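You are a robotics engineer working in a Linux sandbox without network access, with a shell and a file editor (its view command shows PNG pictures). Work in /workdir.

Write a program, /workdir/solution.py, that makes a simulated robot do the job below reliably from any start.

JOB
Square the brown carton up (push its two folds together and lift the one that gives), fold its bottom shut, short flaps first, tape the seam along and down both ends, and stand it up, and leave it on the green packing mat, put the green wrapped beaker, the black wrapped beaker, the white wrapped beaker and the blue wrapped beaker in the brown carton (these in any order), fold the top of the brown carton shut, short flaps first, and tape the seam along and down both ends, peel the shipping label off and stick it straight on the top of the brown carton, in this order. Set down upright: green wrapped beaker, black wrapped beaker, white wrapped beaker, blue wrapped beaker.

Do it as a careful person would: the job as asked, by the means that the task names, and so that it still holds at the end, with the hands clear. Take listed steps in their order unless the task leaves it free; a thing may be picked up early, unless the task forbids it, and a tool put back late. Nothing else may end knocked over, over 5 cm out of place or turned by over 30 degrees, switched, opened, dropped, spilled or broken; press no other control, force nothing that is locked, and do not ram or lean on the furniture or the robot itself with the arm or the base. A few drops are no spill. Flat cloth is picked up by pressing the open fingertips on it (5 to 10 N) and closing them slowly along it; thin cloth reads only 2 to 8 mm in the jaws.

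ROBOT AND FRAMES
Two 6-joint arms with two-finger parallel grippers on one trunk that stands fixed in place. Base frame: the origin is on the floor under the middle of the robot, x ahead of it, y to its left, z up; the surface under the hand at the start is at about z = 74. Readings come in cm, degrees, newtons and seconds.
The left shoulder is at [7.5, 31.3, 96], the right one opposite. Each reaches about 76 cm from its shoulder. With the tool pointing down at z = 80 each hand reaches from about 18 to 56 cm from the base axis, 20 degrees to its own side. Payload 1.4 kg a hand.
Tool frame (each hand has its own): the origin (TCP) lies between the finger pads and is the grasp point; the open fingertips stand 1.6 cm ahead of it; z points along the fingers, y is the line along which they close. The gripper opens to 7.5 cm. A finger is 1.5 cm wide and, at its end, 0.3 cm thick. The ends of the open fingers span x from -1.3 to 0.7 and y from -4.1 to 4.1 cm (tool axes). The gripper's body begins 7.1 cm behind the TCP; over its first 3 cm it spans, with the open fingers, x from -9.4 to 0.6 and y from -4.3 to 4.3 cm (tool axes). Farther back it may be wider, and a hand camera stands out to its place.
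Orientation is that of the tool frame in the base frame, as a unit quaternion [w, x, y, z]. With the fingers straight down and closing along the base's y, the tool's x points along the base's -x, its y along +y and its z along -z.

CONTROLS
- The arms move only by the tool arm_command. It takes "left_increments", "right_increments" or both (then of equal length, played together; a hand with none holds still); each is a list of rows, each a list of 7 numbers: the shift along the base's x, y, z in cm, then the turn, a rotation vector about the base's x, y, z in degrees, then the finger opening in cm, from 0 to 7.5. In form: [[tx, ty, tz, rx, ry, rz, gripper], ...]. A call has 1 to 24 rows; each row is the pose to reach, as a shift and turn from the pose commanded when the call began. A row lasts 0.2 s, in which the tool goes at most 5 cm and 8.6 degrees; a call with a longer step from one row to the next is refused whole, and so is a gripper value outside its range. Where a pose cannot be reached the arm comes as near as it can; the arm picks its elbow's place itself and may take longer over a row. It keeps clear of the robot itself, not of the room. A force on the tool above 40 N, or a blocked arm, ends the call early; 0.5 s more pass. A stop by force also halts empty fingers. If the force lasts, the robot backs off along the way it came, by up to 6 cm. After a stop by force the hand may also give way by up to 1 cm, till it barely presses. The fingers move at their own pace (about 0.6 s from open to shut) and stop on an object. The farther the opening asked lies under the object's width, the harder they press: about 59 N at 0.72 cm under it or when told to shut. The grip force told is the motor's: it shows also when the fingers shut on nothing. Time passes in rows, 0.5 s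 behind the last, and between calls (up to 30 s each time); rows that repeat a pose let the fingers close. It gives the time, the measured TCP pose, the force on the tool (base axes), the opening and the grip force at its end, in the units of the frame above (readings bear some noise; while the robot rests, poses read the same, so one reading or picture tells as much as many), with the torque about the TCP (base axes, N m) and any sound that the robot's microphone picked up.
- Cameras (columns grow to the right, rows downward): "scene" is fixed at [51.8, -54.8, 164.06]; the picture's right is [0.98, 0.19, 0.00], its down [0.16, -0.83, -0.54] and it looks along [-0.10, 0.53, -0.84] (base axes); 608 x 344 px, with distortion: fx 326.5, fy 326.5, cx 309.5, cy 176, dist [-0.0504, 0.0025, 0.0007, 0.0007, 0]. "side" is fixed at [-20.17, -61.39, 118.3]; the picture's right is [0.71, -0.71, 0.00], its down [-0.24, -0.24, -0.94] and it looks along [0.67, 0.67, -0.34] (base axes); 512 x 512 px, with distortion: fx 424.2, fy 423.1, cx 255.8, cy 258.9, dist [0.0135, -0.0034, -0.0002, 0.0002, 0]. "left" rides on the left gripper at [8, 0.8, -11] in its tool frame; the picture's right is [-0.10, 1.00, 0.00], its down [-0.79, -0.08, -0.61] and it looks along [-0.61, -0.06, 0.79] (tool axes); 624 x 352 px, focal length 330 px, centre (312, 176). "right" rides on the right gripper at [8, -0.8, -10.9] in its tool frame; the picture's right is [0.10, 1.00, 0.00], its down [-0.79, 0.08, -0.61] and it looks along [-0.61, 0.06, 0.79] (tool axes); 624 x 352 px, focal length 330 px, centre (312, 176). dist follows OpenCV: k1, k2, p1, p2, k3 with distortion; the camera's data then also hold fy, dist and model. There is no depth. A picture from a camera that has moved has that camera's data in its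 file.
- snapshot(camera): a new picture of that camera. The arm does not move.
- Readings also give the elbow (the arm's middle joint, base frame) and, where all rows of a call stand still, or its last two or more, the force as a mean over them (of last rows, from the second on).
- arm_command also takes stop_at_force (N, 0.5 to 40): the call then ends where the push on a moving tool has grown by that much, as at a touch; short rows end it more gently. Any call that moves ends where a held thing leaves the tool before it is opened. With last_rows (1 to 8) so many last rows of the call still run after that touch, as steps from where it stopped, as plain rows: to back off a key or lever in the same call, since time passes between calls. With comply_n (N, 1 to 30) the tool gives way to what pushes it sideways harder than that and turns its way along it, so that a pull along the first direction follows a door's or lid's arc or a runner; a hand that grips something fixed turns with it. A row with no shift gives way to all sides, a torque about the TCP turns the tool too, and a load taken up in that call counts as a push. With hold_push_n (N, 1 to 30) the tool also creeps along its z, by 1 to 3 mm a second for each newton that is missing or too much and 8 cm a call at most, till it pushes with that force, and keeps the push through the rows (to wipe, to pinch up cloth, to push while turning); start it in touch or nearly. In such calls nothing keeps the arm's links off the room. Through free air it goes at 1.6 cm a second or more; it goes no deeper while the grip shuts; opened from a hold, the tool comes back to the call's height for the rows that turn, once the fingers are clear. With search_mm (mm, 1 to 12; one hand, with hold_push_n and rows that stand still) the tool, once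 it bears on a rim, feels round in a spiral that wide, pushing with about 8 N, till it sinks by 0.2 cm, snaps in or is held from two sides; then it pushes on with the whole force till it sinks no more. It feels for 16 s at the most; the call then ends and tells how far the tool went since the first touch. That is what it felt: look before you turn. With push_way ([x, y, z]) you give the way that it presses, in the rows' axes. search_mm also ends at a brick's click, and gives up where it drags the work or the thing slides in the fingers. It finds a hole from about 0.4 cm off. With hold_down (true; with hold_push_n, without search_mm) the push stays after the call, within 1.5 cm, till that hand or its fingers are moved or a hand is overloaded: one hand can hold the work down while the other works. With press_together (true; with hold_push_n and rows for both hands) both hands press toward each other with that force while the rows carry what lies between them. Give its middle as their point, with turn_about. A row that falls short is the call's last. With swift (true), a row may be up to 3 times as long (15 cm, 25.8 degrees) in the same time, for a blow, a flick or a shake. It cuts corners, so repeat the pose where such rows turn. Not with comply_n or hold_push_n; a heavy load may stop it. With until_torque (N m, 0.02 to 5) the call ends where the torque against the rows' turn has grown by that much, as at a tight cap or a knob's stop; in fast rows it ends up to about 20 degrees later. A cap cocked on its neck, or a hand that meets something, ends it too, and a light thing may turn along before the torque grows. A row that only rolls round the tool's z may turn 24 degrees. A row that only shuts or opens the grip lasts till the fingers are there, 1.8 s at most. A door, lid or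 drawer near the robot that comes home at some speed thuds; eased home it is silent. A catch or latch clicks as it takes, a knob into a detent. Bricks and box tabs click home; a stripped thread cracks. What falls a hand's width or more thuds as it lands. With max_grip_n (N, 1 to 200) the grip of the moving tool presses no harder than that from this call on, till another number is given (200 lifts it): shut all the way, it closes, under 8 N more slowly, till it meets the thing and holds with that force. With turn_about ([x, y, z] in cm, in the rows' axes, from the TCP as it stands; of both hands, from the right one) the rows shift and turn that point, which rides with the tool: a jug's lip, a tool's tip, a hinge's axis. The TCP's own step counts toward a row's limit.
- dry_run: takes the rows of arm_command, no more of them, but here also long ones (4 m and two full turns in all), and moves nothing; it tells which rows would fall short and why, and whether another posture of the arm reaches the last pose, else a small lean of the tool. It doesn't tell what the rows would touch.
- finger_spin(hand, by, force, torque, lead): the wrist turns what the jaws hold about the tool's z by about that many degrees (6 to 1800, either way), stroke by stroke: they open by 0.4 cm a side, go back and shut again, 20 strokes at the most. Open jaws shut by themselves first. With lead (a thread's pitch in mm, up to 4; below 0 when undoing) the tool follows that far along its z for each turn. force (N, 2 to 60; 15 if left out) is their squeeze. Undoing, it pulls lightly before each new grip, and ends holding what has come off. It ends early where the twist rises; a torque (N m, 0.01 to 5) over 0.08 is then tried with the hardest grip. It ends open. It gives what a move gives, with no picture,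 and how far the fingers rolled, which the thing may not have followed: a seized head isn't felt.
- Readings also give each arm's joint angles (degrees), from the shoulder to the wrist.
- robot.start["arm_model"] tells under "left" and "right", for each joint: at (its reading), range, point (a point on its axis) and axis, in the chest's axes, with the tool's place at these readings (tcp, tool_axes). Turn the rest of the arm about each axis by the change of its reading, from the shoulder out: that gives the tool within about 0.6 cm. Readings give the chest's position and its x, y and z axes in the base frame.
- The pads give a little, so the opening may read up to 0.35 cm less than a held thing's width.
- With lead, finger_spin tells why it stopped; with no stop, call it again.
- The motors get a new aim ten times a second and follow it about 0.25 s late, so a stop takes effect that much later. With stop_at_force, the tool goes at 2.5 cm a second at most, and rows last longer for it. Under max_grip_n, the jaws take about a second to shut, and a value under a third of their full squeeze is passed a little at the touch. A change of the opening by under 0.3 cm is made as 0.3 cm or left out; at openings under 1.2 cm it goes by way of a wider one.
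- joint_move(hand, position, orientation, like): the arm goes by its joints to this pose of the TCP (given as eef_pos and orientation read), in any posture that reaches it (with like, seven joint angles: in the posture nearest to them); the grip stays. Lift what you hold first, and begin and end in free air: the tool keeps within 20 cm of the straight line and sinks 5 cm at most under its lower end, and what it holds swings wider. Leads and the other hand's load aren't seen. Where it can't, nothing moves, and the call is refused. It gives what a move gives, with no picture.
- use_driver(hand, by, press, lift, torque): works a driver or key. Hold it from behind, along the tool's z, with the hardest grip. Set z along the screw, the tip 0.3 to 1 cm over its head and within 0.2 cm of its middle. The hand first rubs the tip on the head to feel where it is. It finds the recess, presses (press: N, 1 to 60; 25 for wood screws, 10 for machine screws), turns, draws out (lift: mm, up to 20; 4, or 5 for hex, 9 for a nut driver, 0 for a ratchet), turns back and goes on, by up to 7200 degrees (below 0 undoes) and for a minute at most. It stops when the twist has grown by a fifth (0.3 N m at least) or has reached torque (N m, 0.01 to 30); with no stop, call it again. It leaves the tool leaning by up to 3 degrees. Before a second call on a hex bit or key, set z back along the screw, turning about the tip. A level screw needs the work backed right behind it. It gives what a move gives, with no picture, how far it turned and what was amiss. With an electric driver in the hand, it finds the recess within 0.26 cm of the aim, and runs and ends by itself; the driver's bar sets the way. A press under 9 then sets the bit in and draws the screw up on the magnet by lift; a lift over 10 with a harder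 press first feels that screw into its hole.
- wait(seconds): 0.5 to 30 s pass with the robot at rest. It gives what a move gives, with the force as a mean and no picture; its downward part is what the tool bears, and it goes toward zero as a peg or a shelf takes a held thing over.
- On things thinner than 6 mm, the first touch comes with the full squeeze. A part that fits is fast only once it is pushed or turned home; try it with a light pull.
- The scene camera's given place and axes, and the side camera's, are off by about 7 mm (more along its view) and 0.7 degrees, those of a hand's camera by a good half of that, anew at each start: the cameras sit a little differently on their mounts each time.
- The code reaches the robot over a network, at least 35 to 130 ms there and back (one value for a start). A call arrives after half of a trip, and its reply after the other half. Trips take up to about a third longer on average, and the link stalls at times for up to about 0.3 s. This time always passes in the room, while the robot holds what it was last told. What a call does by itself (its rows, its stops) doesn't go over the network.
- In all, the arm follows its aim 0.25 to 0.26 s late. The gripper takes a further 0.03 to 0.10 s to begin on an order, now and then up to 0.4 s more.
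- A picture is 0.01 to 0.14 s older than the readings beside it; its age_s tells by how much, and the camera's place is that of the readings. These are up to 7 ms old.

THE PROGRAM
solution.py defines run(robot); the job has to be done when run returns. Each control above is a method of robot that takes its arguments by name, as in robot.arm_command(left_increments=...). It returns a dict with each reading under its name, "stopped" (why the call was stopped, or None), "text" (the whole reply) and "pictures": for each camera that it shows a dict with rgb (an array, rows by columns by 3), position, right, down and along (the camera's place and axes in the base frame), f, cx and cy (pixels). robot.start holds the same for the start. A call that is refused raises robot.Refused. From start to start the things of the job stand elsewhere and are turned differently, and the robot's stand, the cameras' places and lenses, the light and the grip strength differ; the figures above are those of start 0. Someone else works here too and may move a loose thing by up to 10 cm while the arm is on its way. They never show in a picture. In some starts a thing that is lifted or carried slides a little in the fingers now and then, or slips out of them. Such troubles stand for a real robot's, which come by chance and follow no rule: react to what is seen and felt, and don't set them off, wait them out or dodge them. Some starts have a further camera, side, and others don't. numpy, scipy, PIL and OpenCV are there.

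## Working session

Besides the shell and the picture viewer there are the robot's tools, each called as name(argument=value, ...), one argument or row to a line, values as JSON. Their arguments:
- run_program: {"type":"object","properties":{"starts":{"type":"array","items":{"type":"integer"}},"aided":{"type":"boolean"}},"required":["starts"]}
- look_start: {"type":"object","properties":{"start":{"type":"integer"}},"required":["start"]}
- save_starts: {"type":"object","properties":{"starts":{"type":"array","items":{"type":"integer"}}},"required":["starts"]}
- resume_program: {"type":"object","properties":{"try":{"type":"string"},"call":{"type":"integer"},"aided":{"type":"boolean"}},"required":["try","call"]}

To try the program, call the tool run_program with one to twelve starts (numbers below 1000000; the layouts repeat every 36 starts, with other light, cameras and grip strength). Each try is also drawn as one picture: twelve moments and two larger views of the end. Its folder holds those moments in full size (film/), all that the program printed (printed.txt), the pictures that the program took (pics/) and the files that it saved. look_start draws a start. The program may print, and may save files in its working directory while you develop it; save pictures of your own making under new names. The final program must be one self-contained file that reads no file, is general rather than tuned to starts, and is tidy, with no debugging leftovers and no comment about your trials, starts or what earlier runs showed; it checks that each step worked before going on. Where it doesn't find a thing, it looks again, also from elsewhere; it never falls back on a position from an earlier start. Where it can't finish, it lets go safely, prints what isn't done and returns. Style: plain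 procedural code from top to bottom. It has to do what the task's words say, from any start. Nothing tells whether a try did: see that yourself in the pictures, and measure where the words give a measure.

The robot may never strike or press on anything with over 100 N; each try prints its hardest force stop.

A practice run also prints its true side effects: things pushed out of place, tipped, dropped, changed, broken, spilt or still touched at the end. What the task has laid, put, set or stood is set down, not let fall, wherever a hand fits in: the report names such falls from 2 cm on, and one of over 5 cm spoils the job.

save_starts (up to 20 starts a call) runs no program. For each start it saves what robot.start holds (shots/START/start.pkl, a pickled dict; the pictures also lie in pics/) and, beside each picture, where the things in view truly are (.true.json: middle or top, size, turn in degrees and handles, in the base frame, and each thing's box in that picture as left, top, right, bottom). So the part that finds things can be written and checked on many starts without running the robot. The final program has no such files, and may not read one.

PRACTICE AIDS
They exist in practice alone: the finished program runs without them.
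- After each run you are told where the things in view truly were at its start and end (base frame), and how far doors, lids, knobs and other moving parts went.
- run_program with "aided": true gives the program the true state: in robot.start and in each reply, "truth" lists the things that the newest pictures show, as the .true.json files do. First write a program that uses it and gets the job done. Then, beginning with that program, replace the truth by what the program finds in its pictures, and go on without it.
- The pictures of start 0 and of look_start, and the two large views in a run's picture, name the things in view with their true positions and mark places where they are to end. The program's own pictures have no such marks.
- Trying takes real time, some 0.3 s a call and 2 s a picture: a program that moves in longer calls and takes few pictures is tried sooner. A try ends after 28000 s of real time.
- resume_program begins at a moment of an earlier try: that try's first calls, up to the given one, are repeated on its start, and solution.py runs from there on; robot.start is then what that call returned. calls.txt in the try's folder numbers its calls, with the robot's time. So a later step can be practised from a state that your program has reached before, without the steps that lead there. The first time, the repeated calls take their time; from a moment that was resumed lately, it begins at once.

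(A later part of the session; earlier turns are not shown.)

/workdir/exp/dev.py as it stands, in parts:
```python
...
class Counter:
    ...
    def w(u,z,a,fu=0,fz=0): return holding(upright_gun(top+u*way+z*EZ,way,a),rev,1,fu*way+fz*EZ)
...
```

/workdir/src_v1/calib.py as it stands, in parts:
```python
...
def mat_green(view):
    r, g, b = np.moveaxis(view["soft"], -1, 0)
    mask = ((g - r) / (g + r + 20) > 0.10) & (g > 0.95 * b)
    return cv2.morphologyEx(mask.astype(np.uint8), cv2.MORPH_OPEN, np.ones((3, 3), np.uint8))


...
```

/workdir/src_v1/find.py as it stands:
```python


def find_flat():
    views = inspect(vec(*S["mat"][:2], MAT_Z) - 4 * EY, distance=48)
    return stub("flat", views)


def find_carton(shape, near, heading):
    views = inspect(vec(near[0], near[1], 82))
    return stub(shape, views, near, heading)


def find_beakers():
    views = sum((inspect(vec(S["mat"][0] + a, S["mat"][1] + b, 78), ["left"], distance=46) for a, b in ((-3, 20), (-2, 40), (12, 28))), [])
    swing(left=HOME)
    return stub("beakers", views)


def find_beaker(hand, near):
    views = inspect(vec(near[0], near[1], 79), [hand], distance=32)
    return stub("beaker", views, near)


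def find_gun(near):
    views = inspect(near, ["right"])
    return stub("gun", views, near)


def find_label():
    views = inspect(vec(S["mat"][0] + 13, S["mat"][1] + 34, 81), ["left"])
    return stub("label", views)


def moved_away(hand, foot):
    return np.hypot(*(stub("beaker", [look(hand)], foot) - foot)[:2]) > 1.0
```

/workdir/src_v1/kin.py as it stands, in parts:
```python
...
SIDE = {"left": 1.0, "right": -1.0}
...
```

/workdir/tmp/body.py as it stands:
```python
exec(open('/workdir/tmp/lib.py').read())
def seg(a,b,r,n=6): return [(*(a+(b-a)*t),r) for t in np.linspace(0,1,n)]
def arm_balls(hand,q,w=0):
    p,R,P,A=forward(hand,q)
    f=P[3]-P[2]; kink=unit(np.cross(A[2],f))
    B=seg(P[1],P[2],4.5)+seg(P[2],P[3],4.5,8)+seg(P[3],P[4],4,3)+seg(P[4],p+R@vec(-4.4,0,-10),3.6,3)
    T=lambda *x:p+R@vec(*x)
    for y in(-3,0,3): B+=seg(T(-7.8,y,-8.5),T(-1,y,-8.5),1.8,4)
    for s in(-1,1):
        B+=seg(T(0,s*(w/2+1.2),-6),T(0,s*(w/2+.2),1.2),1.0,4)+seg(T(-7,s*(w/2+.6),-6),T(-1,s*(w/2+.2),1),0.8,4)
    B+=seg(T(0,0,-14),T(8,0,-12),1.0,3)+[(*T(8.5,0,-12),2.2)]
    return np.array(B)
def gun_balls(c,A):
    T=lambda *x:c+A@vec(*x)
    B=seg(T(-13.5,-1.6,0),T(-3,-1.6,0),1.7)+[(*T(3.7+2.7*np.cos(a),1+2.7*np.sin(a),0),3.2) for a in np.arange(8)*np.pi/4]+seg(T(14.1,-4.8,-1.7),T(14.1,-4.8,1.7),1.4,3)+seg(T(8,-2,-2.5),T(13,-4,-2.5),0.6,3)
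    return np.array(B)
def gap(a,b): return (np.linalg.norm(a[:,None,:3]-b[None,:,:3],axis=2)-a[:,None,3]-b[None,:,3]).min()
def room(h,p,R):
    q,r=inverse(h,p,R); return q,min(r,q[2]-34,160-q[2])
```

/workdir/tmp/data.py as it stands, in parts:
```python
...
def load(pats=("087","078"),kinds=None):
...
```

```bash
cd /workdir && cat src/find.py src/beakers.py src/label.py
```

```text
# ---------------------------------------------------------------- finding the things, and checking on the work

COLOURS = ("green", "black", "white", "blue")
SWEEP = [("left", *spot) for spot in ((38, 28), (34, 32), (42, 16), (56, 16), (30, 32), (34, 26), (62, 26), (56, 0), (40, 44), (38, -2))] + [("right", 40, -20), ("right", 40, -40)]
GUN_SWEEP = ((62, -36), (45, -60), (34, -30), (65, -60), (50, -10), (40, 15))
OPEN, SHUT = (0, 0, 0, 0), (90, 90, 90, 90)
HALF_SHUT = (88, 88, 52, 52)
SHAPES = {"lying": (90, OPEN, OPEN), "bottom open": (180, OPEN, OPEN), "bottom half shut": (180, (88, 88, 0, 0), OPEN), "bottom shut": (180, SHUT, OPEN),
          "on its side": (270, SHUT, OPEN), "top open": (0, SHUT, OPEN), "top half shut": (0, SHUT, (88, 70, 50, 0)), "shut": (0, SHUT, SHUT),
          "bottom ajar": (180, HALF_SHUT, OPEN), "top ajar": (0, SHUT, HALF_SHUT)}
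SKEWS = {"lying": (0, 22, 44, 62), "bottom open": (0, -16, 16), "bottom half shut": (0, -16, 16)}


def search(name, target, hands, fit, enough, distance=42.0):
    """Looks at a place, and again from elsewhere, till fit(views, again) finds a thing with a good enough score."""
    for swerve in (0, 25, -25):
        views = inspect(target, hands, swerve, distance + abs(swerve) / 4) + [look("scene")]
        found = fit(views, swerve != 0)
        note(name, views, found)  #D
        if found[0] > enough:
            return found
    raise Failed("the %s is not to be seen as it should be" % name)


def confirm(name, hands, model, place, heading):
    """A last look, from where the hands are, whether a thing has been moved. A warning that proved false is not given twice."""
    views = [look(camera) for camera in (*hands, "scene")]
    score, at, turned = locate(views, model, place, heading, 11, 12)
    here = refine(views, model, place, heading, (0.35,))[0]
    note("confirm " + name, views, (score, at, turned, here, place))  #D
    if np.linalg.norm(at - place) > 1.6 and score > max(0.3, here + 0.1) and np.linalg.norm(place - S.get("warned", 0 * EZ)) > 1:
        S["warned"] = place
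        raise Failed("the %s has been moved" % name)


def confirm_carton(hands=SIDE):
    confirm("carton", hands, S["box"]["model"], S["box"]["at"], S["box"]["heading"])


def fit_carton(views, shape, near, heading, reach, swivel):
    """The score, place, heading, shape, skew of the walls and model with which the carton in a shape fits best."""
    if shape == "flat":
        return (*locate(views, flat_model(), near, heading, reach, swivel), shape, 0, flat_model())
    fits = [(*locate(views, carton_model(*SHAPES[shape], skew), near, heading, reach, swivel), skew) for skew in SKEWS.get(shape, (0,))]
    score, place, heading, skew = max(fits, key=lambda fit: fit[0])
    if shape in SKEWS:
        skew = max(range(skew - 12, skew + 13, 3), key=lambda s: refine(views, carton_model(*SHAPES[shape], s), place, heading, (0.3,))[0])
        score, place, heading = locate(views, carton_model(*SHAPES[shape], skew), place, heading, 0, 0)
    return score, place, heading, shape, skew, carton_model(*SHAPES[shape], skew)


def find_carton(near, heading, *shapes, reach=11, swivel=30):
    """Finds where the carton is, and in which of these shapes."""
    def fit(views, again):
        fits = [fit_carton(views, shape, vec(near[0], near[1], MAT_Z), heading, max(reach, 20 * again), max(swivel, 84 * again)) for shape in shapes]
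        S["views"] = views
        return max(fits, key=lambda f: f[0])

    flat = shapes == ("flat",)
    found = search("carton", vec(near[0], near[1], MAT_Z if flat else 82), SIDE, fit, 0.25, 48 if flat else 44)
    S["box"] = dict(zip(("at", "heading", "shape", "skew", "model"), found[1:]))
    return S["box"]


def tape_shows(height):
    """Whether the last pictures of the carton show tape all along the seam and on the left end wall: it is redder than the card beside it."""
    box = S["box"]
    R, top = rot(EZ, box["heading"]), height * EZ

    def redness(view, points):
        pixels = project(view, box["at"] + points @ R.T)
        seen = inside(view, pixels) & (sample(gripper_mask(view), pixels) == 0)
        seen &= in_sight(points, (view["at"] - box["at"]) @ R, [(top + vec(-7.8, -11, 0.1), 15.6 * EX, 22 * EY)])
        colour = sample(view["soft"], pixels[seen]) + 3
        return np.median(colour[:, 0] / colour[:, 1]) if seen.mean() > 0.3 else np.nan

    parts = [patch(top + vec(-1, y, 0), 2 * EX, 6 * EY, 0.7) for y in (-10.5, -3, 4.5)] + [patch(top + vec(-1, 11.4, -2.8), 2 * EX, 2 * EZ, 0.5)]
    ratios = np.array([[redness(view, p) / redness(view, np.vstack([p - 5 * EX, p + 5 * EX])) for view in S["views"]] for p in parts])
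    note("tape", S["views"], np.nan_to_num(ratios).max(1))  #D
    return (ratios > 1.08).any(1).all()


def spot_beaker(view, colour, near, reach):
    """The score and place of the beaker of a colour in one picture. Both its outline and its colour have to fit."""
    model, found = beaker_model(colour, True), []
    for _, foot, _ in best_poses([view], beaker_model(colour, False), near, 0, reach, 0, 0.5, 1, 4):
        facing = np.degrees(np.arctan2(*(view["at"] - foot)[1::-1]))
        foot = refine([view], model, foot, facing, (0.25, 0.1))[1]
        found.append(((vec(2, 1) * fitness([view], model, foot[None], facing, 0.1)[:, 0]).min(), foot))
    return max(found, key=lambda f: f[0])


def find_beakers(colours):
    """Looks over the table, from more and more places, till it has found these beakers."""
    best = {colour: (0, None) for colour in colours}
    for hand, x, y in SWEEP:
        view = inspect(vec(x, y, 79), [hand], distance=44)[0]
        for colour in colours:
            best[colour] = max(best[colour], spot_beaker(view, colour, vec(x, y, TABLE_Z), 26), key=lambda f: f[0])
        note("beakers", [view], dict(best))  #D
        if min(score for score, _ in best.values()) > 0.45:
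            break
    swing(left=HOME, right=HOME)
    for colour in colours:
        if best[colour][0] < 0.3:
            raise Failed("the %s beaker is not to be seen standing" % colour)
    S["beakers"] = {colour: best[colour][1] for colour in colours}


def find_beaker(hand, colour):
    """Takes a close look at a beaker where it was last known to be."""
    near = S["beakers"][colour]
    found = search(colour + " beaker", near + 5 * EZ, [hand], lambda views, again: spot_beaker(views[0], colour, near, 14), 0.3, 32)
    S["beakers"][colour] = found[1]
    return found[1]


def confirm_beaker(hand, colour):
    view, foot = look(hand), S["beakers"][colour]
    here, (score, at) = spot_beaker(view, colour, foot, 1)[0], spot_beaker(view, colour, foot, 12)
    note("confirm %s beaker" % colour, [view], (score, at, here))  #D
    if (here < 0.1 or np.linalg.norm(at - foot) > 1.2 and score > max(0.22, here + 0.08)) and np.linalg.norm(foot - S.get("warned", 0 * EZ)) > 0.6:
        S["warned"] = foot
        raise Failed("the %s beaker has been moved" % colour)


def find_gun():
    """Finds the gun's pose. If it is not near where it was, it is looked for all over the table and on either side."""
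    spots, heading = [S["gun"][0], S["gun"][0], *[vec(x, y, GUN_Z) for x, y in GUN_SWEEP]], heading_of_gun(S["gun"])
    for tries in range(10):
        spot = spots.pop(0)
        views = inspect(spot, ["right"], (0, 25, -25)[tries % 3]) + [look("scene")]
        fits = [(*locate(views, gun_model(), spot, heading, 13, 48), 1)]
        if fits[0][0] < 0.5:
            fits += [(*locate(views, gun_model(side), spot, 0, 26, 180), side) for side in (1, -1)]
        score, centre, heading, side = max(fits, key=lambda fit: fit[0])
        note("tape gun", views, (score, centre, heading, side))  #D
        if score > 0.42 and np.linalg.norm(centre - spot) < 13:
            S["gun"] = centre, rot(EZ, heading) * vec(1, side, side)
            return S["gun"]
        spots = [centre] * int(score > 0.28 and np.linalg.norm(centre - spot) > 4) + spots + [spot]
    raise Failed("the tape gun is not to be seen lying on the table")


def gun_slide(grip):
    """How far the gun sits from where it should in the right fingers, along its handle, by the edge of the roll."""
    view = look("right")
    axes = view["tool"][1] @ grip[1].T
    slides = np.arange(-3, 3.1, 0.2)[:, None, None] * EX
    arcs = [np.array([HUB - grip[0] + radius * rot(EZ, a) @ EX for a in range(160, 221, 6)]) for radius in (4.2, 4.6, 5.1, 5.7, 6.2)]
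    colours = sample(view["soft"], project(view, view["tool"][0] + (np.vstack(arcs) + slides) @ axes.T)) + 3
    warmth = (colours[..., 1] / colours[..., 2]).reshape(len(slides), len(arcs), -1).mean(2)
    slide = slides[(warmth @ vec(0.5, 0.5, 1, -1, -1)).argmax(), 0, 0]
    note("in hand", [view], (slide, grip))  #D
    return slide


def find_label(near, distance):
    S["label"] = search("label", near, ["left"], lambda views, again: locate(views, label_model(), near, 0, 28 if again else 16, 66), 0.5, distance)[1:]
    return S["label"]


def label_on_top(height):
    """By how many degrees the label on the carton's top is turned from straight, or None if it is not there."""
    box = S["box"]
    score, middle, heading = locate(S["views"], label_model(False), box["at"] + height * EZ, box["heading"] + 90, 8, 42)
    note("label on top", S["views"], (score, middle, heading))  #D
    return abs(heading - box["heading"] - 90) if score > 0.4 else None


# ---------------------------------------------------------------- the beakers

BEAKER_HEIGHT = 7.2
BEAKER_RADIUS = 2.65
BEAKER_WALL = 2.0
SEATS = ((3.7, -7.2, 0.75), (-3.7, -7.2, 0.75), (3.7, -0.4, 0.35), (-3.7, -0.4, 0.35))


def standing(beakers):
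    return [(foot + BEAKER_HEIGHT * EZ, 0, (0, 0), BEAKER_RADIUS) for foot in beakers]


def round_beaker(foot, heading, lean, up=0.0, down=0.0):
    """The waypoint with the pads on both sides of a beaker."""
    return foot + (5.7 + up) * EZ, hand_axes(heading, lean), -down * EZ


def best_hold(hand, foot, lean, things):
    """How good the best heading for the hand round a beaker is, and that heading."""
    def worth(turn):
        low, high = (round_beaker(foot, azimuth(hand, foot) + turn, lean, up) for up in (0, 10))
        return min(spare(hand, low, high), 12) + 8 * min(clearance([low], 7.5, things), 2) - abs(turn) / 40, azimuth(hand, foot) + turn
    return max(worth(turn) for turn in range(-90, 91, 15))


def bring_beaker(hand, colour, spot, things):
    """Carries a beaker to a spot, low over the table where the way is free."""
    foot = find_beaker(hand, colour)
    holds = [(lean, *best_hold(hand, foot, lean, things), *best_hold(hand, spot, lean, things)) for lean in range(6, 55, 8)]
    lean, _, first, _, last = max(holds, key=lambda h: h[1] + h[3] - abs(h[0] - 22) / 8)

    def carrying(t, *how):
        return round_beaker(foot + (spot - foot) * t, first + (last - first) * t, lean, *how)

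    way = np.linspace(0, 1, 12)
    free = clearance([carrying(t, 2.5) for t in way], 5.3, things) > 1 and gap_to([(*(foot + (spot - foot) * t), BEAKER_RADIUS) for t in way], things) > 1.5
    swing(**{hand: carrying(0, 11)}, grips={hand: 7.5})
    confirm_beaker(hand, colour)
    go(hand, carrying(0, 3), carrying(0), step=1.5)
    S["holding"] = {"name": colour + " beaker", "hand": hand, "rest": carrying(1, 0, -1), "opening": 7.5, "width": (4.5, 5.8)}
    grip_it(18)
    go(hand, carrying(0, 2.5, -1), *[carrying(t, 2.5 if free else 10, -1) for t in (0, 0.5, 1)], carrying(1, 2, -1), step=2.5)
    put_down()
    S["beakers"][colour] = spot
    swing(**{hand: HOME})


def by_rim(foot, roll, side, up=0.0, down=0.0):
    """The waypoint with the right fingertips on both sides of a beaker's wall, and the camera toward a compass direction."""
    R = frame(-EZ, rot(EZ, roll) @ EX)
    return foot + (BEAKER_HEIGHT + 0.2 + up) * EZ + R @ vec(0.5, side * BEAKER_WALL, 0), R, -down * EZ


def seat_beaker(colour, middle, heading, seat):
    """Takes a beaker by its rim and sets it on the carton's floor.

    The grip is shallow, so that the camera stays above the flaps."""
    foot = find_beaker("right", colour)
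    side, roll, first = np.sign(seat[0]), heading - 90, azimuth("right", foot) + 250
    goal = middle + rot(EZ, heading) @ vec(*seat)
    door = middle + rot(EZ, heading) @ vec(0.6 * seat[0], -3, 0)
    swing(right=by_rim(foot, first, side, 14), grips={"right": 3.4})
    go("right", by_rim(foot, first, side, 5))
    confirm_beaker("right", colour)
    go("right", by_rim(foot, first, side, 2), by_rim(foot, first, side), step=1.5)
    S["holding"] = {"name": colour + " beaker", "hand": "right", "rest": by_rim(foot, first, side, 0, -1), "opening": 3.4, "width": (0.25, 1.2), "height": 20}
    grip_it(25)
    go("right", by_rim(foot, first, side, 2, -1), step=1)
    if not still_held():
        raise Failed("the %s beaker slipped out" % colour)
    go("right", by_rim(foot, first, side, 4, -1), by_rim(foot, first, side, 20, -1), step=2.5)
    confirm_carton(["right"])
    go("right", by_rim(door, roll, side, 20, -1), by_rim(door, roll, side, 12, -1), by_rim(goal, roll, side, 9, -1), by_rim(goal, roll, side, 2, -1), step=2)
    if not still_held():
        raise Failed("the %s beaker slipped out" % colour)
    go("right", by_rim(goal, roll, side), by_rim(goal, roll, side, 0, 2), step=0.6)
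    print("seat", (pose("right")[0] - aim("right")[0]).round(1), width("right"))  #D
    if (pose("right")[0] - aim("right")[0])[2] > 2.5:
        raise Failed("the %s beaker does not go down to the floor" % colour)
    S["holding"] = None
    set_grip(right=width("right") + 1.0)
    go("right", by_rim(goal, roll, side), by_rim(goal, roll, side, 4), by_rim(door, roll, side, 14), step=1.5)
    swing(right=HOME)


# ---------------------------------------------------------------- the label

LABEL_Z = 81.5
LABEL_HALF = vec(5.7, 3.8, 0)


def feeder():
    middle, heading = S["label"]
    return middle + 2.6 * rot(EZ, heading) @ EX, heading, (6, 6), 0


def pinching(edge, way, tilt, opening=0.0, depth=1.3):
    """The waypoint with one left fingertip over the label's end and one under it, pointing along a way and down by a tilt."""
    R = frame(way * np.cos(np.radians(tilt)) - EZ * np.sin(np.radians(tilt)), np.cross(EZ, way))
    return tip_at(edge + depth * way, R, spot=vec(-0.3, 0, 1.6), opening=opening)


def peel_label(middle, heading):
    """Pinches the end that stands out of the feeder and lifts the label off."""
    way = rot(EZ, heading) @ EX
    edge = middle - LABEL_HALF[0] * way

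    def waypoint(ahead, up, tilt, opening):
        return pinching(edge + ahead * way + up * EZ, way, tilt, opening)

    tilt = best_lean("left", lambda a: [waypoint(0, 0, a, 3), waypoint(-3, 1, a, 3)], 28, 24, 52)
    swing(left=waypoint(-3, 12, tilt + 10, 3), grips={"left": 3})
    confirm("label", ["left"], label_model(), middle, heading)
    go("left", waypoint(-3.5, 2, tilt, 3), waypoint(-2.5, 0, tilt, 3), waypoint(0, 0, tilt, 3), step=1.2)
    set_grip(20, left=0)
    go("left", waypoint(0, 1, tilt, 0), waypoint(0.5, 5, tilt, 0), waypoint(0.5, 8, tilt, 0), step=0.7)
    go("left", waypoint(0, 18, max(tilt, 40), 0))
    note("peeled", [look("left"), look("scene")], None)  #D


def stick_label(top, heading):
    """Lays the label on the far half of the top, its free end first, and smooths it down with the right fingertips."""
    way, across = rot(EZ, heading) @ -EY, rot(EZ, heading) @ EX
    middle = top + 3 * across + 0.5 * way

    def laying(ahead, up, opening=0.0):
        return pinching(middle + ahead * way + up * EZ, way, 28, opening, 0)

    def pressing(ahead, aside, up, force=0.0, lean=26):
        return tip_at(middle + ahead * way + aside * across + up * EZ, hand_axes(heading - 20, lean, 18), -force * EZ)

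    lean = best_lean("right", lambda a: [pressing(u, 2.5, 0, 0, a) for u in (-5, 5)], 26, 18, 50)
    swing(left=laying(-2, 14))
    go("left", laying(-2, 8), rest=3)
    go("left", laying(-2, 6), laying(-3.4, 3.5), laying(-4.2, 1), step=0.6)
    mark("laid")  #D
    swing(right=pressing(6, 0, 12, 0, lean), grips={"right": 0})
    go("right", *[pressing(*w, lean) for w in ((4, 0, 1.5, 0), (4, 0, 0, 0), (4, 0, 0, 6), (1, 0, 0, 6))], step=1.2)
    go("left", laying(-4.2, 1.5, 1.5), laying(-7, 2, 1.5), step=0.6)
    go("left", laying(-13, 9, 1.5))
    swing(left=HOME)
    strokes = ((-5.2, 0, 0, 5), (-5.2, 0, 0, 0), (-5.2, 0, 1, 0))
    for aside in (-2.6, 2.6):
        strokes += ((4.2, aside, 1, 0), (4.2, aside, 0, 0), (4.2, aside, 0, 5), (-5.2, aside, 0, 5), (-5.2, aside, 0, 0), (-5.2, aside, 1, 0))
    go("right", *[pressing(*w, lean) for w in strokes], step=1.2)
    go("right", pressing(0, 0, 14, 0, lean))
```

```bash
cd /workdir && grep -ho "calibrated.*" runs/093_*/printed.txt | cut -c1-110; grep -n "to_quat\|bearing(" fake.py exp/dev.py src/*.py | cut -c1-120; sed -n 90,140p exp/dev.py; cat src/match.py
```

```text
calibrated {'left': 929, 'right': 861} 0.34 [ 52.69 -15.5    0.  ] [ 52.05 -20.09  -0.1 ]
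calibrated {'left': 143, 'right': 565} 0.3 [ 52.93 -20.79   0.  ] [ 51.67 -24.4    0.2 ]
calibrated {'left': 955, 'right': 1031} 0.54 [ 42.25 -21.25   0.  ] [ 44.01 -19.77   0.25]
calibrated {'left': 835, 'right': 879} 0.32 [ 48.2 -14.1   0. ] [ 47.92 -14.88   0.02]
calibrated {'left': 977, 'right': 203} 0.55 [ 47.3 -13.1   0. ] [ 46.95 -15.16   0.17]
calibrated {'left': 383, 'right': 1045} 0.41 [ 52.5  -15.75   0.  ] [ 52.22 -15.3   -0.03]
calibrated {'left': 950, 'right': 825} 0.47 [47.7 -8.9  0. ] [47.19 -9.79  0.1 ]
calibrated {'left': 767, 'right': 691} 0.41 [47.3 -3.6  0. ] [48.1  -5.52 -0.22]
calibrated {'left': 984, 'right': 991} 0.4 [ 47.38 -14.5    0.  ] [ 47.55 -14.89  -0.03]
calibrated {'left': 1027, 'right': 458} 0.34 [42.  -8.5  0. ] [41.79 -9.69 -0.12]
fake.py:43:                s.now=dict(s.now);s.now[h+'_joint angles']=list(np.insert(s.q[h],2,0));s.now[h+'_eef_pos']=li
src/kin.py:38:def to_quat(R):
src/move.py:85:def bearing(hand, spot=TIP):
VIEWS=[]
_look=look
def look(camera):
    v=_look(camera); VIEWS.append((v,S["robot"].n,S["robot"].truth)); return v
def dump():
    keep=("name","f","mid","dist","at","axes","on_tool","q","width","tool")
    pickle.dump({"views":[({k:v[k] for k in keep if k in v},n,t) for v,n,t in VIEWS],"S":{k:v for k,v in S.items() if k not in("robot","now")}},open("views.pkl","wb"))
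FAKE=False
DEBUG=True
def box(c,yaw=-88):
    if FAKE: return vec(*c),rot(EZ,yaw)@EX
    c,B,th=true_box(); u=unit(B[:,0]*vec(1,1,0)); return c,u*np.sign(-u[1])
def top_of(c0=(43,-6,86.8),h0=18):
    if FAKE: return vec(*c0)+5.1*EZ,h0
    c,u=box(c0); return c+5.1*EZ,heading_of(u)
def flaps(e="b"):
    T=truth(); return " ".join("%s=%.0f"%(n[0],T[n]["now"]) for n in sorted(T) if n.endswith(("bottom flap" if e=="b" else "top flap")))
def rp(tag,e="b",hands=SIDE):
    c,B,th=true_box(); u=unit(B[:,0]*vec(1,1,0)); u*=np.sign(-u[1]); up=B[:,2]*np.sign(B[2,2])
    f = lambda v: "[" + " ".join("%.1f" % x for x in v) + "]"
    print(" ",tag,"c",f(c),"h%.0f tilt%.0f th%.0f"%(heading_of(u),np.degrees(np.arccos(min(1,up[2]))),th),flaps(e),"|"," ".join("%s e%s F%s"%(h[0],f(pose(h)[0]-aim(h)[0]),f(S["now"][h+"_ft_force"])) for h in hands))
def flap_at(name,p):
    """radius and stand-off of a point on a flap"""
    if name not in truth(): return "?"
    x=truth()[name]; piv=np.array(x["pivot"]); d=np.array(x["centre"])-piv
    c,B,th=true_box(); ax=B[:,0] if name.startswith(("front","back")) else B[:,1]
    d=unit(d-ax*(d@ax)); n=np.cross(ax,d); n*=np.sign(n@(piv-c))
    return "r%.1f o%.1f"%((p-piv)@d,(p-piv)@n)
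def true_gun(c=(50.5,-42.4,76.9),yaw=5):
    g=None if FAKE else truth().get("red tape gun")
    if g: c,yaw=g["centre"],g["yaw"]
    return vec(*c),rot(EZ,yaw)
def others():
    for n,x in truth().items():
        if "tape" in n: print("    ",{k:v for k,v in x.items() if k not in("box","size")})
def gun_tools(c0=(41,-8,86.8),h0=15):
    rev=gun_grip(-5.0,20,True)
    top,h=top_of(c0,h0); way=rot(EZ,h)@EY; top=top+0.17*EZ; side=np.cross(way,EZ)
    def w(u,z,a,fu=0,fz=0): return holding(upright_gun(top+u*way+z*EZ,way,a),rev,1,fu*way+fz*EZ)
    def tell(tag,see=True):
        c,A=held_gun(rev); d=c+A@ROLLER-top
        print(tag,"u%.1f s%.1f z%.1f a%.0f"%(d@way,d@side,d[2],np.degrees(np.arctan2(-A[:,0]@way,-A[2,0]))),"F %.1f %.1f %.1f"%tuple(np.array([way,side,EZ])@S["now"]["right_ft_force"]),end=" ")
        if not FAKE:
            if see: look("scene")
            rp("",hands=())
    return top,h,way,w,tell
def watch(hand,cam,tgt,low=84):
    best=None
    for roll in range(-180,180,10):
        p,R=view_pose(cam,tgt,rot(tgt-cam,roll)@EZ); q,room=solve(hand,p,R)
        z=min((p+R@vec(*x))[2] for x in ((0,0,1.6),(-9.4,0,-7),(9,0,-11)))


# ---------------------------------------------------------------- fitting models of the things to pictures

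def edge_maps(view):
    """For eight directions, how plainly an edge runs that way at each pixel."""
    log = np.log(view["soft"] + 25)
    dx, dy = cv2.Sobel(log, -1, 1, 0, scale=0.125), cv2.Sobel(log, -1, 0, 1, scale=0.125)
    xx, xy, yy = (cv2.GaussianBlur((a * b).sum(2), (0, 0), 0.7) for a, b in ((dx, dx), (dx, dy), (dy, dy)))
    level = cv2.dilate(np.sqrt(xx + yy), np.ones((5, 5), np.uint8)) + 0.02
    maps = []
    for a in np.arange(8) * np.pi / 8:
        along = np.abs(xx * np.cos(a) ** 2 + xy * np.sin(2 * a) + yy * np.sin(a) ** 2)
        maps.append(np.maximum(np.sqrt(np.abs(xx + yy - along)) - 1.4 * np.sqrt(along), 0) / level)
    return np.array(maps, np.float32)


def colour_map(view, colour):
    """From -1 to 1, how much each pixel speaks for a thing of this colour."""
    r, g, b = np.moveaxis(view["soft"] + 6, -1, 0)
    brown = (r > 1.08 * g) & (g > 1.15 * b) & (r < 1.9 * g)
    if colour == "card":
        pixels = np.mgrid[:r.shape[1]:4, :r.shape[0]:4].T
        ground = (on_plane(view, pixels + 1.5, MAT_Z) - vec(*S["mat"][:2], 0)).reshape(*pixels.shape[:2], 3)
        on_mat = cv2.resize((np.abs(ground[..., :2]) < MAT_HALF[:2]).all(2).astype(np.float32), r.shape[::-1])
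        return on_mat * brown - mat_green(view)
    light, grey = g / np.percentile(g, 80), (r < 1.4 * b) & (g < 1.35 * b) & (b < 1.15 * r)
    masks = {"red": r > 2 * g, "orange": (r > 1.25 * g) & (g > 2.1 * b), "brown": brown, "steel": grey, "paper": grey & (light > 0.7), "dark": (r < 1.15 * b) & (light < 0.55),
             "green": (r < 0.85 * g) & (b < 0.95 * g), "blue": b > 1.2 * g, "black": (light < 0.33) & (b < 1.15 * g) & (g < 1.1 * r),
             "white": (r < 1.6 * b) & (g < 1.4 * b) & (b < 1.1 * r) & (r > 0.95 * g) & (light > 0.36)}
    return 2 * masks[colour].astype(np.float32) - 1


def evidence(view, kind, slack):
    """The edge maps or a colour map, blank where the gripper is and on a border. Edges are widened by so many pixels, and count less among clutter."""
    if (kind, slack) not in view:
        seen = 1 - gripper_mask(view)
        if kind == "edges":
            if "edges" not in view:
                view["edges"] = edge_maps(view) * seen
            wide = [cv2.GaussianBlur(cv2.dilate(m, np.ones((2 * slack + 1,) * 2, np.uint8)), (0, 0), 0.5 + slack / 2) for m in view["edges"]]
            maps = np.array([m - 0.8 * cv2.blur(m, (8 * slack + 21,) * 2) for m in wide])
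        else:
            maps = colour_map(view, kind)[None]
        view[kind, slack] = np.pad(np.rint(100 * maps * seen).astype(np.int8), ((0, 0), (1, 1), (1, 1)))
    return view[kind, slack]


def look_up(maps, layers, pixels):
    cols, rows = (np.clip(pixels[..., k] + 1.5, 0, maps.shape[2 - k] - 1).astype(int) for k in (0, 1))
    return maps[layers, rows, cols] / 100


def line(a, b, spacing=1.2):
    """Points along an edge, each with the edge's direction."""
    count = max(2, round(np.linalg.norm(np.subtract(b, a)) / spacing))
    return np.array([np.append(p, unit(np.subtract(b, a))) for p in np.linspace(a, b, 2 * count + 1)[1::2]])


def outline(*corners, spacing=1.2):
    return np.vstack([line(a, b, spacing) for a, b in zip(corners, corners[1:] + corners[:1])])


def ring(centre, radius, count=24):
    return np.array([np.append(centre + radius * rot(EZ, a) @ EX, rot(EZ, a) @ EY) for a in np.arange(count) * 360 / count])


def patch(corner, a, b, spacing=3.0):
    """Points spread over a parallelogram."""
    s, t = (np.linspace(0, 1, 2 * max(1, round(np.linalg.norm(side) / spacing)) + 1)[1::2] for side in (a, b))
    return (corner + s[:, None, None] * np.asarray(a) + t[None, :, None] * np.asarray(b)).reshape(-1, 3)


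def in_sight(points, eye, panels):
    """Which points no panel, given as a corner and two sides, hides from an eye."""
    clear = np.ones(len(points), bool)
    for corner, a, b in panels:
        into = np.linalg.inv(np.column_stack([a, b, unit(np.cross(a, b))]))
        p, e = (points - corner) @ into.T, into @ (eye - corner)
        cut = p[:, :2] + (e[:2] - p[:, :2]) * (p[:, 2] / (p[:, 2] - e[2] + 1e-9))[:, None]
        clear &= ~((p[:, 2] * e[2] < 0) & (np.abs(p[:, 2]) > 0.25) & (np.abs(cut - 0.5) < 0.51).all(1))
    return clear


def fitness(views, model, places, heading, slack):
    """How well a model fits the pictures at each of these places, give or take so many cm: one row for its edges and one for its colours."""
    R, middle = rot(EZ, heading), places.mean(0)
    total, count = np.zeros((2, len(places))), np.full((2, 1), 1e-6)
    for view in views:
        eye = (view["at"] - middle) @ R
        for kind, points in model["parts"].items():
            points = points[in_sight(points[:, :3], eye, model["panels"])]
            at = places[:, None] + points[:, :3] @ R.T
            pixels = project(view, at)
            if kind == "edges":
                way = project(view, at + 0.3 * points[:, 3:] @ R.T) - pixels
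                layers = np.rint(np.arctan2(way[..., 1], way[..., 0]) * 8 / np.pi).astype(int) % 8
                total[0] += look_up(evidence(view, kind, int(slack * view["f"][0] / max(25, np.linalg.norm(eye)))), layers, pixels).sum(1)
            else:
                total[1] += look_up(evidence(view, kind, 0), 0, pixels).sum(1)
            count[int(kind != "edges")] += len(points)
    return total / count


def best_poses(views, model, near, heading, reach, swivel, step, turn, count=1):
    """The best few unlike poses on a grid round a place and a heading, each with its score."""
    steps = np.arange(-round(reach / step), round(reach / step) + 1) * step
    places = near + np.array([(x, y, 0) for x in steps for y in steps])
    headings = heading + np.arange(-round(swivel / turn), round(swivel / turn) + 1) * turn
    scores = np.array([vec(1, model["tint"]) @ fitness(views, model, places, h, 0.55 * step) for h in headings])
    found = []
    for _ in range(count):
        i, k = np.unravel_index(scores.argmax(), scores.shape)
        found.append((scores[i, k], places[k], headings[i]))
        scores[np.ix_(np.abs(wrap(headings - headings[i])) < 3.5 * turn, np.linalg.norm(places - places[k], axis=1) < 2.5 * step)] = -9
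    return found


def refine(views, model, place, heading, steps=(0.6, 0.25, 0.1)):
    for step in steps:
        score, place, heading = best_poses(views, model, place, heading, 2 * step, 8 * step * model["turns"], step, 4 * step)[0]
    return score, place, heading


def locate(views, model, near, heading, reach, swivel):
    """The score, place and heading with which a model fits best, within so many cm and degrees of where it is expected."""
    rough = best_poses(views, model, near, heading, reach, swivel, 1.3, 6, 4)
    _, place, heading = max((refine(views, model, *pose[1:], (0.6, 0.35)) for pose in rough), key=lambda pose: pose[0])
    fits = [refine([view], model, place, heading, (0.3, 0.12)) for view in views]
    weights = [max(fit[0] - 0.15, 0.001) * (1 if view["name"] in SIDE else 0.6) for view, fit in zip(views, fits)]
    return [np.average([fit[k] for fit in fits], axis=0, weights=weights) for k in range(3)]


def flat_model():
    z = 0.9
    slots = [line((s * 5, y, z), (s * 12.2, y, z), 0.9) for s in (-1, 1) for y in (3.25, 3.7)]
    rim = outline((-12.6, -18.7, z), (12.6, -18.7, z), (12.6, 18.6, z), (-12.6, 18.6, z))
    return {"parts": {"edges": np.vstack([rim] + slots), "card": patch(vec(-12.6, -18.7, z), 25.2 * EX, 37.3 * EY, 2.5)}, "panels": [], "tint": 0.4, "turns": 1}


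def carton_model(tilt, bottom, top, skew=0.0):
    """The open carton resting on the mat, tilted forward about its length from upright.

    bottom and top give the angles of the left, right, near and far flap, as they lie when it stands upright."""
    across = rot(EZ, skew) @ EX
    sides = [(EY, across, 11.25, 7.6, 4.7), (-EY, across, 11.25, 7.6, 4.7), (-across, EY, 7.75, 11.1, 5.1), (across, EY, 7.75, 11.1, 5.1)]
    panels, edges = [], []
    for k, (out, along, far, half, high) in enumerate(sides):
        panels.append((far * out - half * along - high * EZ, 2 * half * along, 2 * high * EZ))
        edges += [line(far * out + s * 11.25 * EY - high * EZ, far * out + s * 11.25 * EY + high * EZ) for s in (-1, 1) if k > 1]
        for end, angle in ((-1, bottom[k]), (1, top[k])):
            a = np.radians(angle)
            hinge, span, flap = far * out - (half - 0.2) * along + end * (high + 0.15 * np.sin(a)) * EZ, (2 * half - 0.4) * along, 7.5 * (end * EZ * np.cos(a) - out * np.sin(a))
            panels.append((hinge, span, flap))
            free = [line(hinge, hinge + flap), line(hinge + span, hinge + span + flap), line(hinge + flap, hinge + span + flap)]
            edges += free[:2 if angle == 90 else 3] + [line(hinge, hinge + span)] * (angle > 30)
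    R = rot(EY, tilt)
    lift = -min((np.array([c, c + a, c + b, c + a + b]) @ R[2]).min() for c, a, b in panels) * EZ
    edges = np.vstack(edges)
    edges = np.column_stack([edges[:, :3] @ R.T + lift, edges[:, 3:] @ R.T])
    panels = [(R @ c + lift, R @ a, R @ b) for c, a, b in panels]
    return {"parts": {"edges": edges, "card": np.vstack([patch(*p, 4.0) for p in panels])}, "panels": panels, "tint": 0.4, "turns": 1}


def gun_model(side=1):
    """The gun with its roll up, or for side -1 with its plate up."""
    handle = np.vstack([line((-14.5, y, z), (-2.7, y, z), 0.7) for y in (-2.6 * side, -0.7 * side) for z in (-1.3, 1.3)])
    red = handle[::2, :3] * vec(1, 0.75, 0.75) - 0.41 * side * EY
    if side > 0:
        parts = {"edges": np.vstack([handle, ring(HUB, 3.7, 28), ring(HUB, 5.4, 28)]), "orange": ring(HUB, 4.6, 16)[:, :3],
                 "red": np.vstack([red, ring(HUB, 3, 16)[:, :3], ring(HUB, 1.5, 8)[:, :3]])}
    else:
        plate = outline(*[(x, y, 2.8) for x, y in ((-3.9, 3.4), (13.5, 4.6), (6.2, -2.9), (-3.9, -2))], spacing=0.8)
        parts = {"edges": np.vstack([handle, plate, ring(HUB * vec(1, -1, 1), 5.4, 28)[16:27]]), "red": red,
                 "orange": ring(HUB * vec(1, -1, 1), 4.6, 28)[17:26, :3], "steel": patch(vec(-3, -1.2, 2.8), 9 * EX, 4 * EY, 1.5)}
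    return {"parts": parts, "panels": [], "tint": 0.6, "turns": 1}


def label_model(on_feeder=True):
    parts = {"edges": outline(*[LABEL_HALF * vec(x, y, 0) for x, y in ((-1, -1), (1, -1), (1, 1), (-1, 1))], spacing=0.6),
             "paper": patch(-LABEL_HALF, 11.4 * EX, 7.6 * EY, 1.0)}
    if on_feeder:
        parts["dark"] = np.vstack([patch(vec(-2.5, y, -0.3), 10.5 * EX, 1.2 * EY, 0.8) for y in (-5.5, 4.3)] + [patch(vec(6.2, -4, -0.3), 1.8 * EX, 8 * EY, 0.8)])
    return {"parts": parts, "panels": [], "tint": 0.6, "turns": 1}


def beaker_model(colour, whole):
    """A beaker's rim, or all of it as it looks from along its x axis."""
    def side(radius, heights):
        return np.array([radius * rot(EZ, a) @ EX + z * EZ for a in (-50, -25, 0, 25, 50) for z in heights])

    rim = BEAKER_HEIGHT * EZ
    parts = {"edges": np.vstack([ring(rim, 2.3), ring(rim, 1.85)]), colour: np.vstack([ring(rim, 2.05, 16), ring(rim, 1.4, 8)])[:, :3]}
    if whole:
        arcs = np.vstack([ring(z * EZ, BEAKER_RADIUS - 0.05) for z in (0.1, 5.1)])
        parts["edges"] = np.vstack([parts["edges"], arcs[arcs[:, 0] > 0.5]] + [line((0.2, y, 0.3), (0.2, y, 4.8), 0.6) for y in (-2.6, 2.6)])
        parts.update({colour: np.vstack([ring(rim, 2.05, 16)[:, :3], side(2.25, (6.1, 6.7))]), "brown": side(2.6, (1, 2.5, 4))})
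    return {"parts": parts, "panels": [], "tint": 0.3, "turns": 0}
```

```bash
cd /workdir && grep -l "'left': 143" runs/093_*/printed.txt; grep -l "'right': 203" runs/093_*/printed.txt; grep -l "'left': 383" runs/093_*/printed.txt; cat tmp/d2.py; cat > tmp/gm.py <<'E'
exec(open('/workdir/tmp/d2.py').read())
import glob,sys
rows=[]
for run,h in (("093_start11","left"),("093_start3","right"),("093_start22","right"),("093_start5","left"),("093_start5","right")):
    fs=sorted(glob.glob(f'runs/{run}/pics/0*_{h}.png'))[:13]
    print(run,h,len(fs))
E
for r in 11 3 5; do ls runs/093_start$r/pics | head -4 | tr '\n' ' '; done
```

```text
runs/093_start11/printed.txt
runs/093_start3/printed.txt
runs/093_start5/printed.txt
exec(open('/workdir/tmp/t1.py').read().split('if __name__')[0])
def rec(run,kind=None):
    for d in sorted(glob.glob(f"/workdir/runs/{run}*")):
        try: D=pickle.load(open(d+"/data.pkl","rb"))
        except Exception: continue
        for k,x in enumerate(D):
            if kind and not re.search(kind,x["kind"]): continue
            x=dict(x); x["views"]=[unpack(v) for v in x["views"]]; x["tag"]=d.split("/")[-1].replace("_start","s")+"#%d"%k; S["mat"]=x["mat"]
            m=x["truth"].get("green packing mat"); x["off"]=np.append(x["mat"][:2]-np.array(m["top"][:2]),0) if m else np.zeros(3)
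            yield x
def near(v,p,half=90,size=240,im=None):
    m=project(v,p); im=cv2.resize(v["rgb"],None,fx=1.5,fy=1.5,interpolation=cv2.INTER_CUBIC) if im is None else im
    return cv2.resize(cv2.getRectSubPix(im,(int(3*half),int(3*half)),(float(np.clip(1.5*m[0],0,900)),float(np.clip(1.5*m[1],0,500)))),(size,size),interpolation=cv2.INTER_AREA)
def txt(im,s): cv2.putText(im,s,(3,14),0,0.45,(255,255,0),1,cv2.LINE_AA); return im
000_left.json 000_left.png 000_right.json 000_right.png 000_left.json 000_left.png 000_right.json 000_right.png 000_left.json 000_left.png 000_right.json 000_right.png 
```

```bash
cd /workdir && cat > tmp/gm.py <<'E'
exec(open('/workdir/tmp/d2.py').read())
out=[]
for run,h in (("093_start11","left"),("093_start3","right"),("093_start5","left")):
    fs=sorted(glob.glob(f'runs/{run}/pics/0*_{h}.png'))[1:13:3]
    row=[]
    for f in fs:
        rgb=cv2.imread(f)[...,::-1].copy(); v={"rgb":rgb,"soft":cv2.GaussianBlur(rgb.astype(np.float32),(0,0),0.8)}
        m=mat_green(v); im=rgb.copy(); cs=cv2.findContours(m,cv2.RETR_LIST,cv2.CHAIN_APPROX_NONE)[0]; cv2.drawContours(im,cs,-1,(255,0,255),1)
        r,g,b=np.moveaxis(v["soft"],-1,0); w=((g-r)/(g+r+20)>0.03)&(g>0.8*b)
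        print(run,np.median(v["soft"][w],0) if w.any() else 0,m.sum(),w.sum())
        row.append(cv2.resize(im,None,fx=0.6,fy=0.6,interpolation=cv2.INTER_AREA))
    out.append(np.hstack(row))
cv2.imwrite('tmp/m.png',np.vstack(out)[...,::-1])
E
python3 tmp/gm.py
```

```text
093_start11 [67.89 83.65 57.71] 2210 14878
093_start11 [71.   86.58 59.54] 2044 13323
093_start11 [72.43 89.13 61.8 ] 2702 16126
093_start11 [67.2  82.89 57.14] 3701 21754
093_start3 [65.75 82.58 57.44] 10423 20401
093_start3 [64.47 79.57 56.  ] 2541 16736
093_start3 [57.52 70.68 49.06] 325 1728
093_start3 [72.03 88.82 62.63] 1420 10034
093_start5 [63.89 81.35 57.34] 3303 5347
093_start5 [63.31 79.86 55.94] 1640 3317
093_start5 [68.66 87.74 62.51] 4415 7450
093_start5 [56.48 72.25 50.09] 5072 6669
```

View /workdir/tmp/m.png

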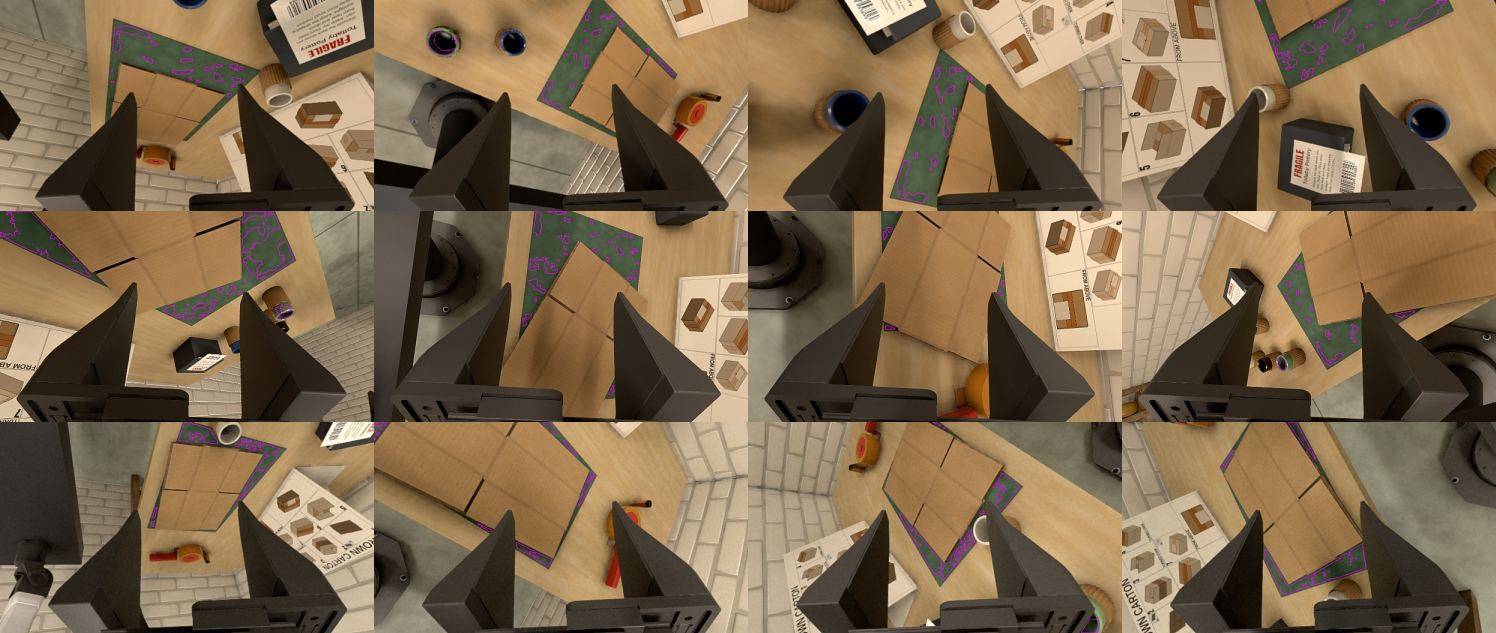

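```bash
cd /workdir && ls shots | wc -l; cat > tmp/wb.py <<'E'
exec(open('/workdir/tmp/d2.py').read())
def wood(rgbs):
    px=np.vstack([cv2.resize(x,None,fx=.25,fy=.25,interpolation=cv2.INTER_AREA).reshape(-1,3) for x in rgbs]).astype(float)+1
    r,g,b=px.T; w=(r>1.08*g)&(g>1.17*b)&(r<1.7*g)&(g<2*b)&(g>70)&(r<250)
    m=((g-r)/(g+r+20)>0.04)&(g>1.05*b)&(g>35)
    f=lambda k:(np.median(r[k]/g[k]),np.median(b[k]/g[k]),np.median(g[k]),k.mean()) if k.sum()>20 else (np.nan,)*4
    return np.array(f(w)+f(m))
R={}
for d in sorted(glob.glob('shots/*/start.pkl')):
    st=pickle.load(open(d,'rb'))
    for c,p in st['pictures'].items(): R.setdefault(c,[]).append(wood([p['rgb']]))
for c in R:
    A=np.array(R[c]); print(c,len(A)); print(np.nanpercentile(A,[0,10,50,90,100],axis=0).round(2)); print(' ratio',np.nanpercentile(A[:,4:6]/A[:,:2],[0,10,50,90,100],axis=0).round(2).tolist())
for run in sorted(glob.glob('runs/093_*')):
    o=[]
    for h in SIDE:
        fs=sorted(glob.glob(f'{run}/pics/0*_{h}.png'))[1:13]; a=wood([cv2.imread(f)[...,::-1] for f in fs]); s=wood([cv2.imread(f'{run}/pics/000_{h}.png')[...,::-1]])
        o.append("%s w%.2f %.2f (st %.2f %.2f) m%.2f %.2f"%(h[0],*a[:2],*s[:2],*a[4:6]))
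    print(run[9:],*o)
E
python3 tmp/wb.py
```

```text
36
scene 36
[[  1.1    0.67 105.     0.14   0.7    0.67  55.     0.  ]
 [  1.12   0.69 113.     0.23   0.72   0.7   60.     0.01]
 [  1.17   0.71 131.     0.29   0.74   0.75  73.     0.02]
 [  1.21   0.74 143.     0.47   0.79   0.79  84.     0.04]
 [  1.25   0.82 172.     0.66   0.89   0.87 109.     0.07]]
 ratio [[0.6, 0.84], [0.61, 1.0], [0.63, 1.05], [0.69, 1.08], [0.81, 1.26]]
right 36
[[  1.14   0.63 107.     0.34   0.68   0.67  62.     0.04]
 [  1.15   0.66 113.     0.47   0.71   0.7   68.5    0.05]
 [  1.18   0.69 124.5    0.53   0.74   0.77  79.5    0.09]
 [  1.24   0.72 137.5    0.6    0.78   0.81  93.5    0.15]
 [  1.27   0.76 151.     0.63   0.88   0.86  97.     0.17]]
 ratio [[0.58, 1.03], [0.61, 1.05], [0.63, 1.09], [0.63, 1.13], [0.76, 1.26]]
left 36
[[  1.1    0.66 108.     0.24   0.7    0.67  62.     0.  ]
 [  1.11   0.68 119.     0.29   0.7    0.71  65.     0.01]
 [  1.16   0.72 138.     0.4    0.74   0.76  76.     0.03]
 [  1.2    0.74 155.     0.56   0.91   0.89 110.     0.08]
 [  1.24   0.76 178.     0.61   0.92   0.92 137.     0.19]]
 ratio [[0.62, 0.99], [0.62, 1.03], [0.63, 1.06], [0.81, 1.23], [0.83, 1.25]]
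side 36
[[  1.1    0.66 100.     0.08   0.7    0.66  49.     0.  ]
 [  1.11   0.68 115.5    0.18   0.71   0.7   63.     0.01]
 [  1.17   0.71 124.5    0.29   0.74   0.75  71.     0.02]
 [  1.2    0.74 140.     0.38   0.82   0.83  86.5    0.04]
 [  1.24   0.78 152.     0.67   0.91   0.92 141.     0.09]]
 ratio [[0.61, 0.84], [0.61, 1.02], [0.63, 1.06], [0.7, 1.09], [0.83, 1.41]]
start10 l w1.14 0.68 (st 1.11 0.72) m0.71 0.76 r w1.24 0.65 (st 1.19 0.66) m0.74 0.74
start11 l w1.26 0.66 (st 1.24 0.67) m0.82 0.69 r w1.24 0.67 (st 1.24 0.66) m0.79 0.70
start12 l w1.18 0.69 (st 1.15 0.72) m0.71 0.75 r w1.19 0.69 (st 1.18 0.69) m0.72 0.77
start22 l w1.17 0.67 (st 1.16 0.73) m0.70 0.75 r w1.20 0.67 (st 1.15 0.68) m0.71 0.76
start3 l w1.21 0.67 (st 1.20 0.68) m0.75 0.71 r w1.26 0.66 (st 1.26 0.66) m0.81 0.71
start5 l w1.22 0.68 (st 1.22 0.67) m0.78 0.71 r w1.17 0.66 (st 1.16 0.68) m0.72 0.71
start6 l w1.16 0.73 (st 1.15 0.74) m0.71 0.79 r w1.23 0.69 (st 1.23 0.70) m0.77 0.75
start7 l w1.18 0.71 (st 1.16 0.74) m0.73 0.78 r w1.24 0.68 (st 1.22 0.69) m0.78 0.74
start8 l w1.17 0.71 (st 1.16 0.73) m0.73 0.78 r w1.18 0.70 (st 1.17 0.71) m0.73 0.75
start9 l w1.20 0.69 (st 1.18 0.71) m0.73 0.75 r w1.25 0.68 (st 1.25 0.67) m0.79 0.74
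```

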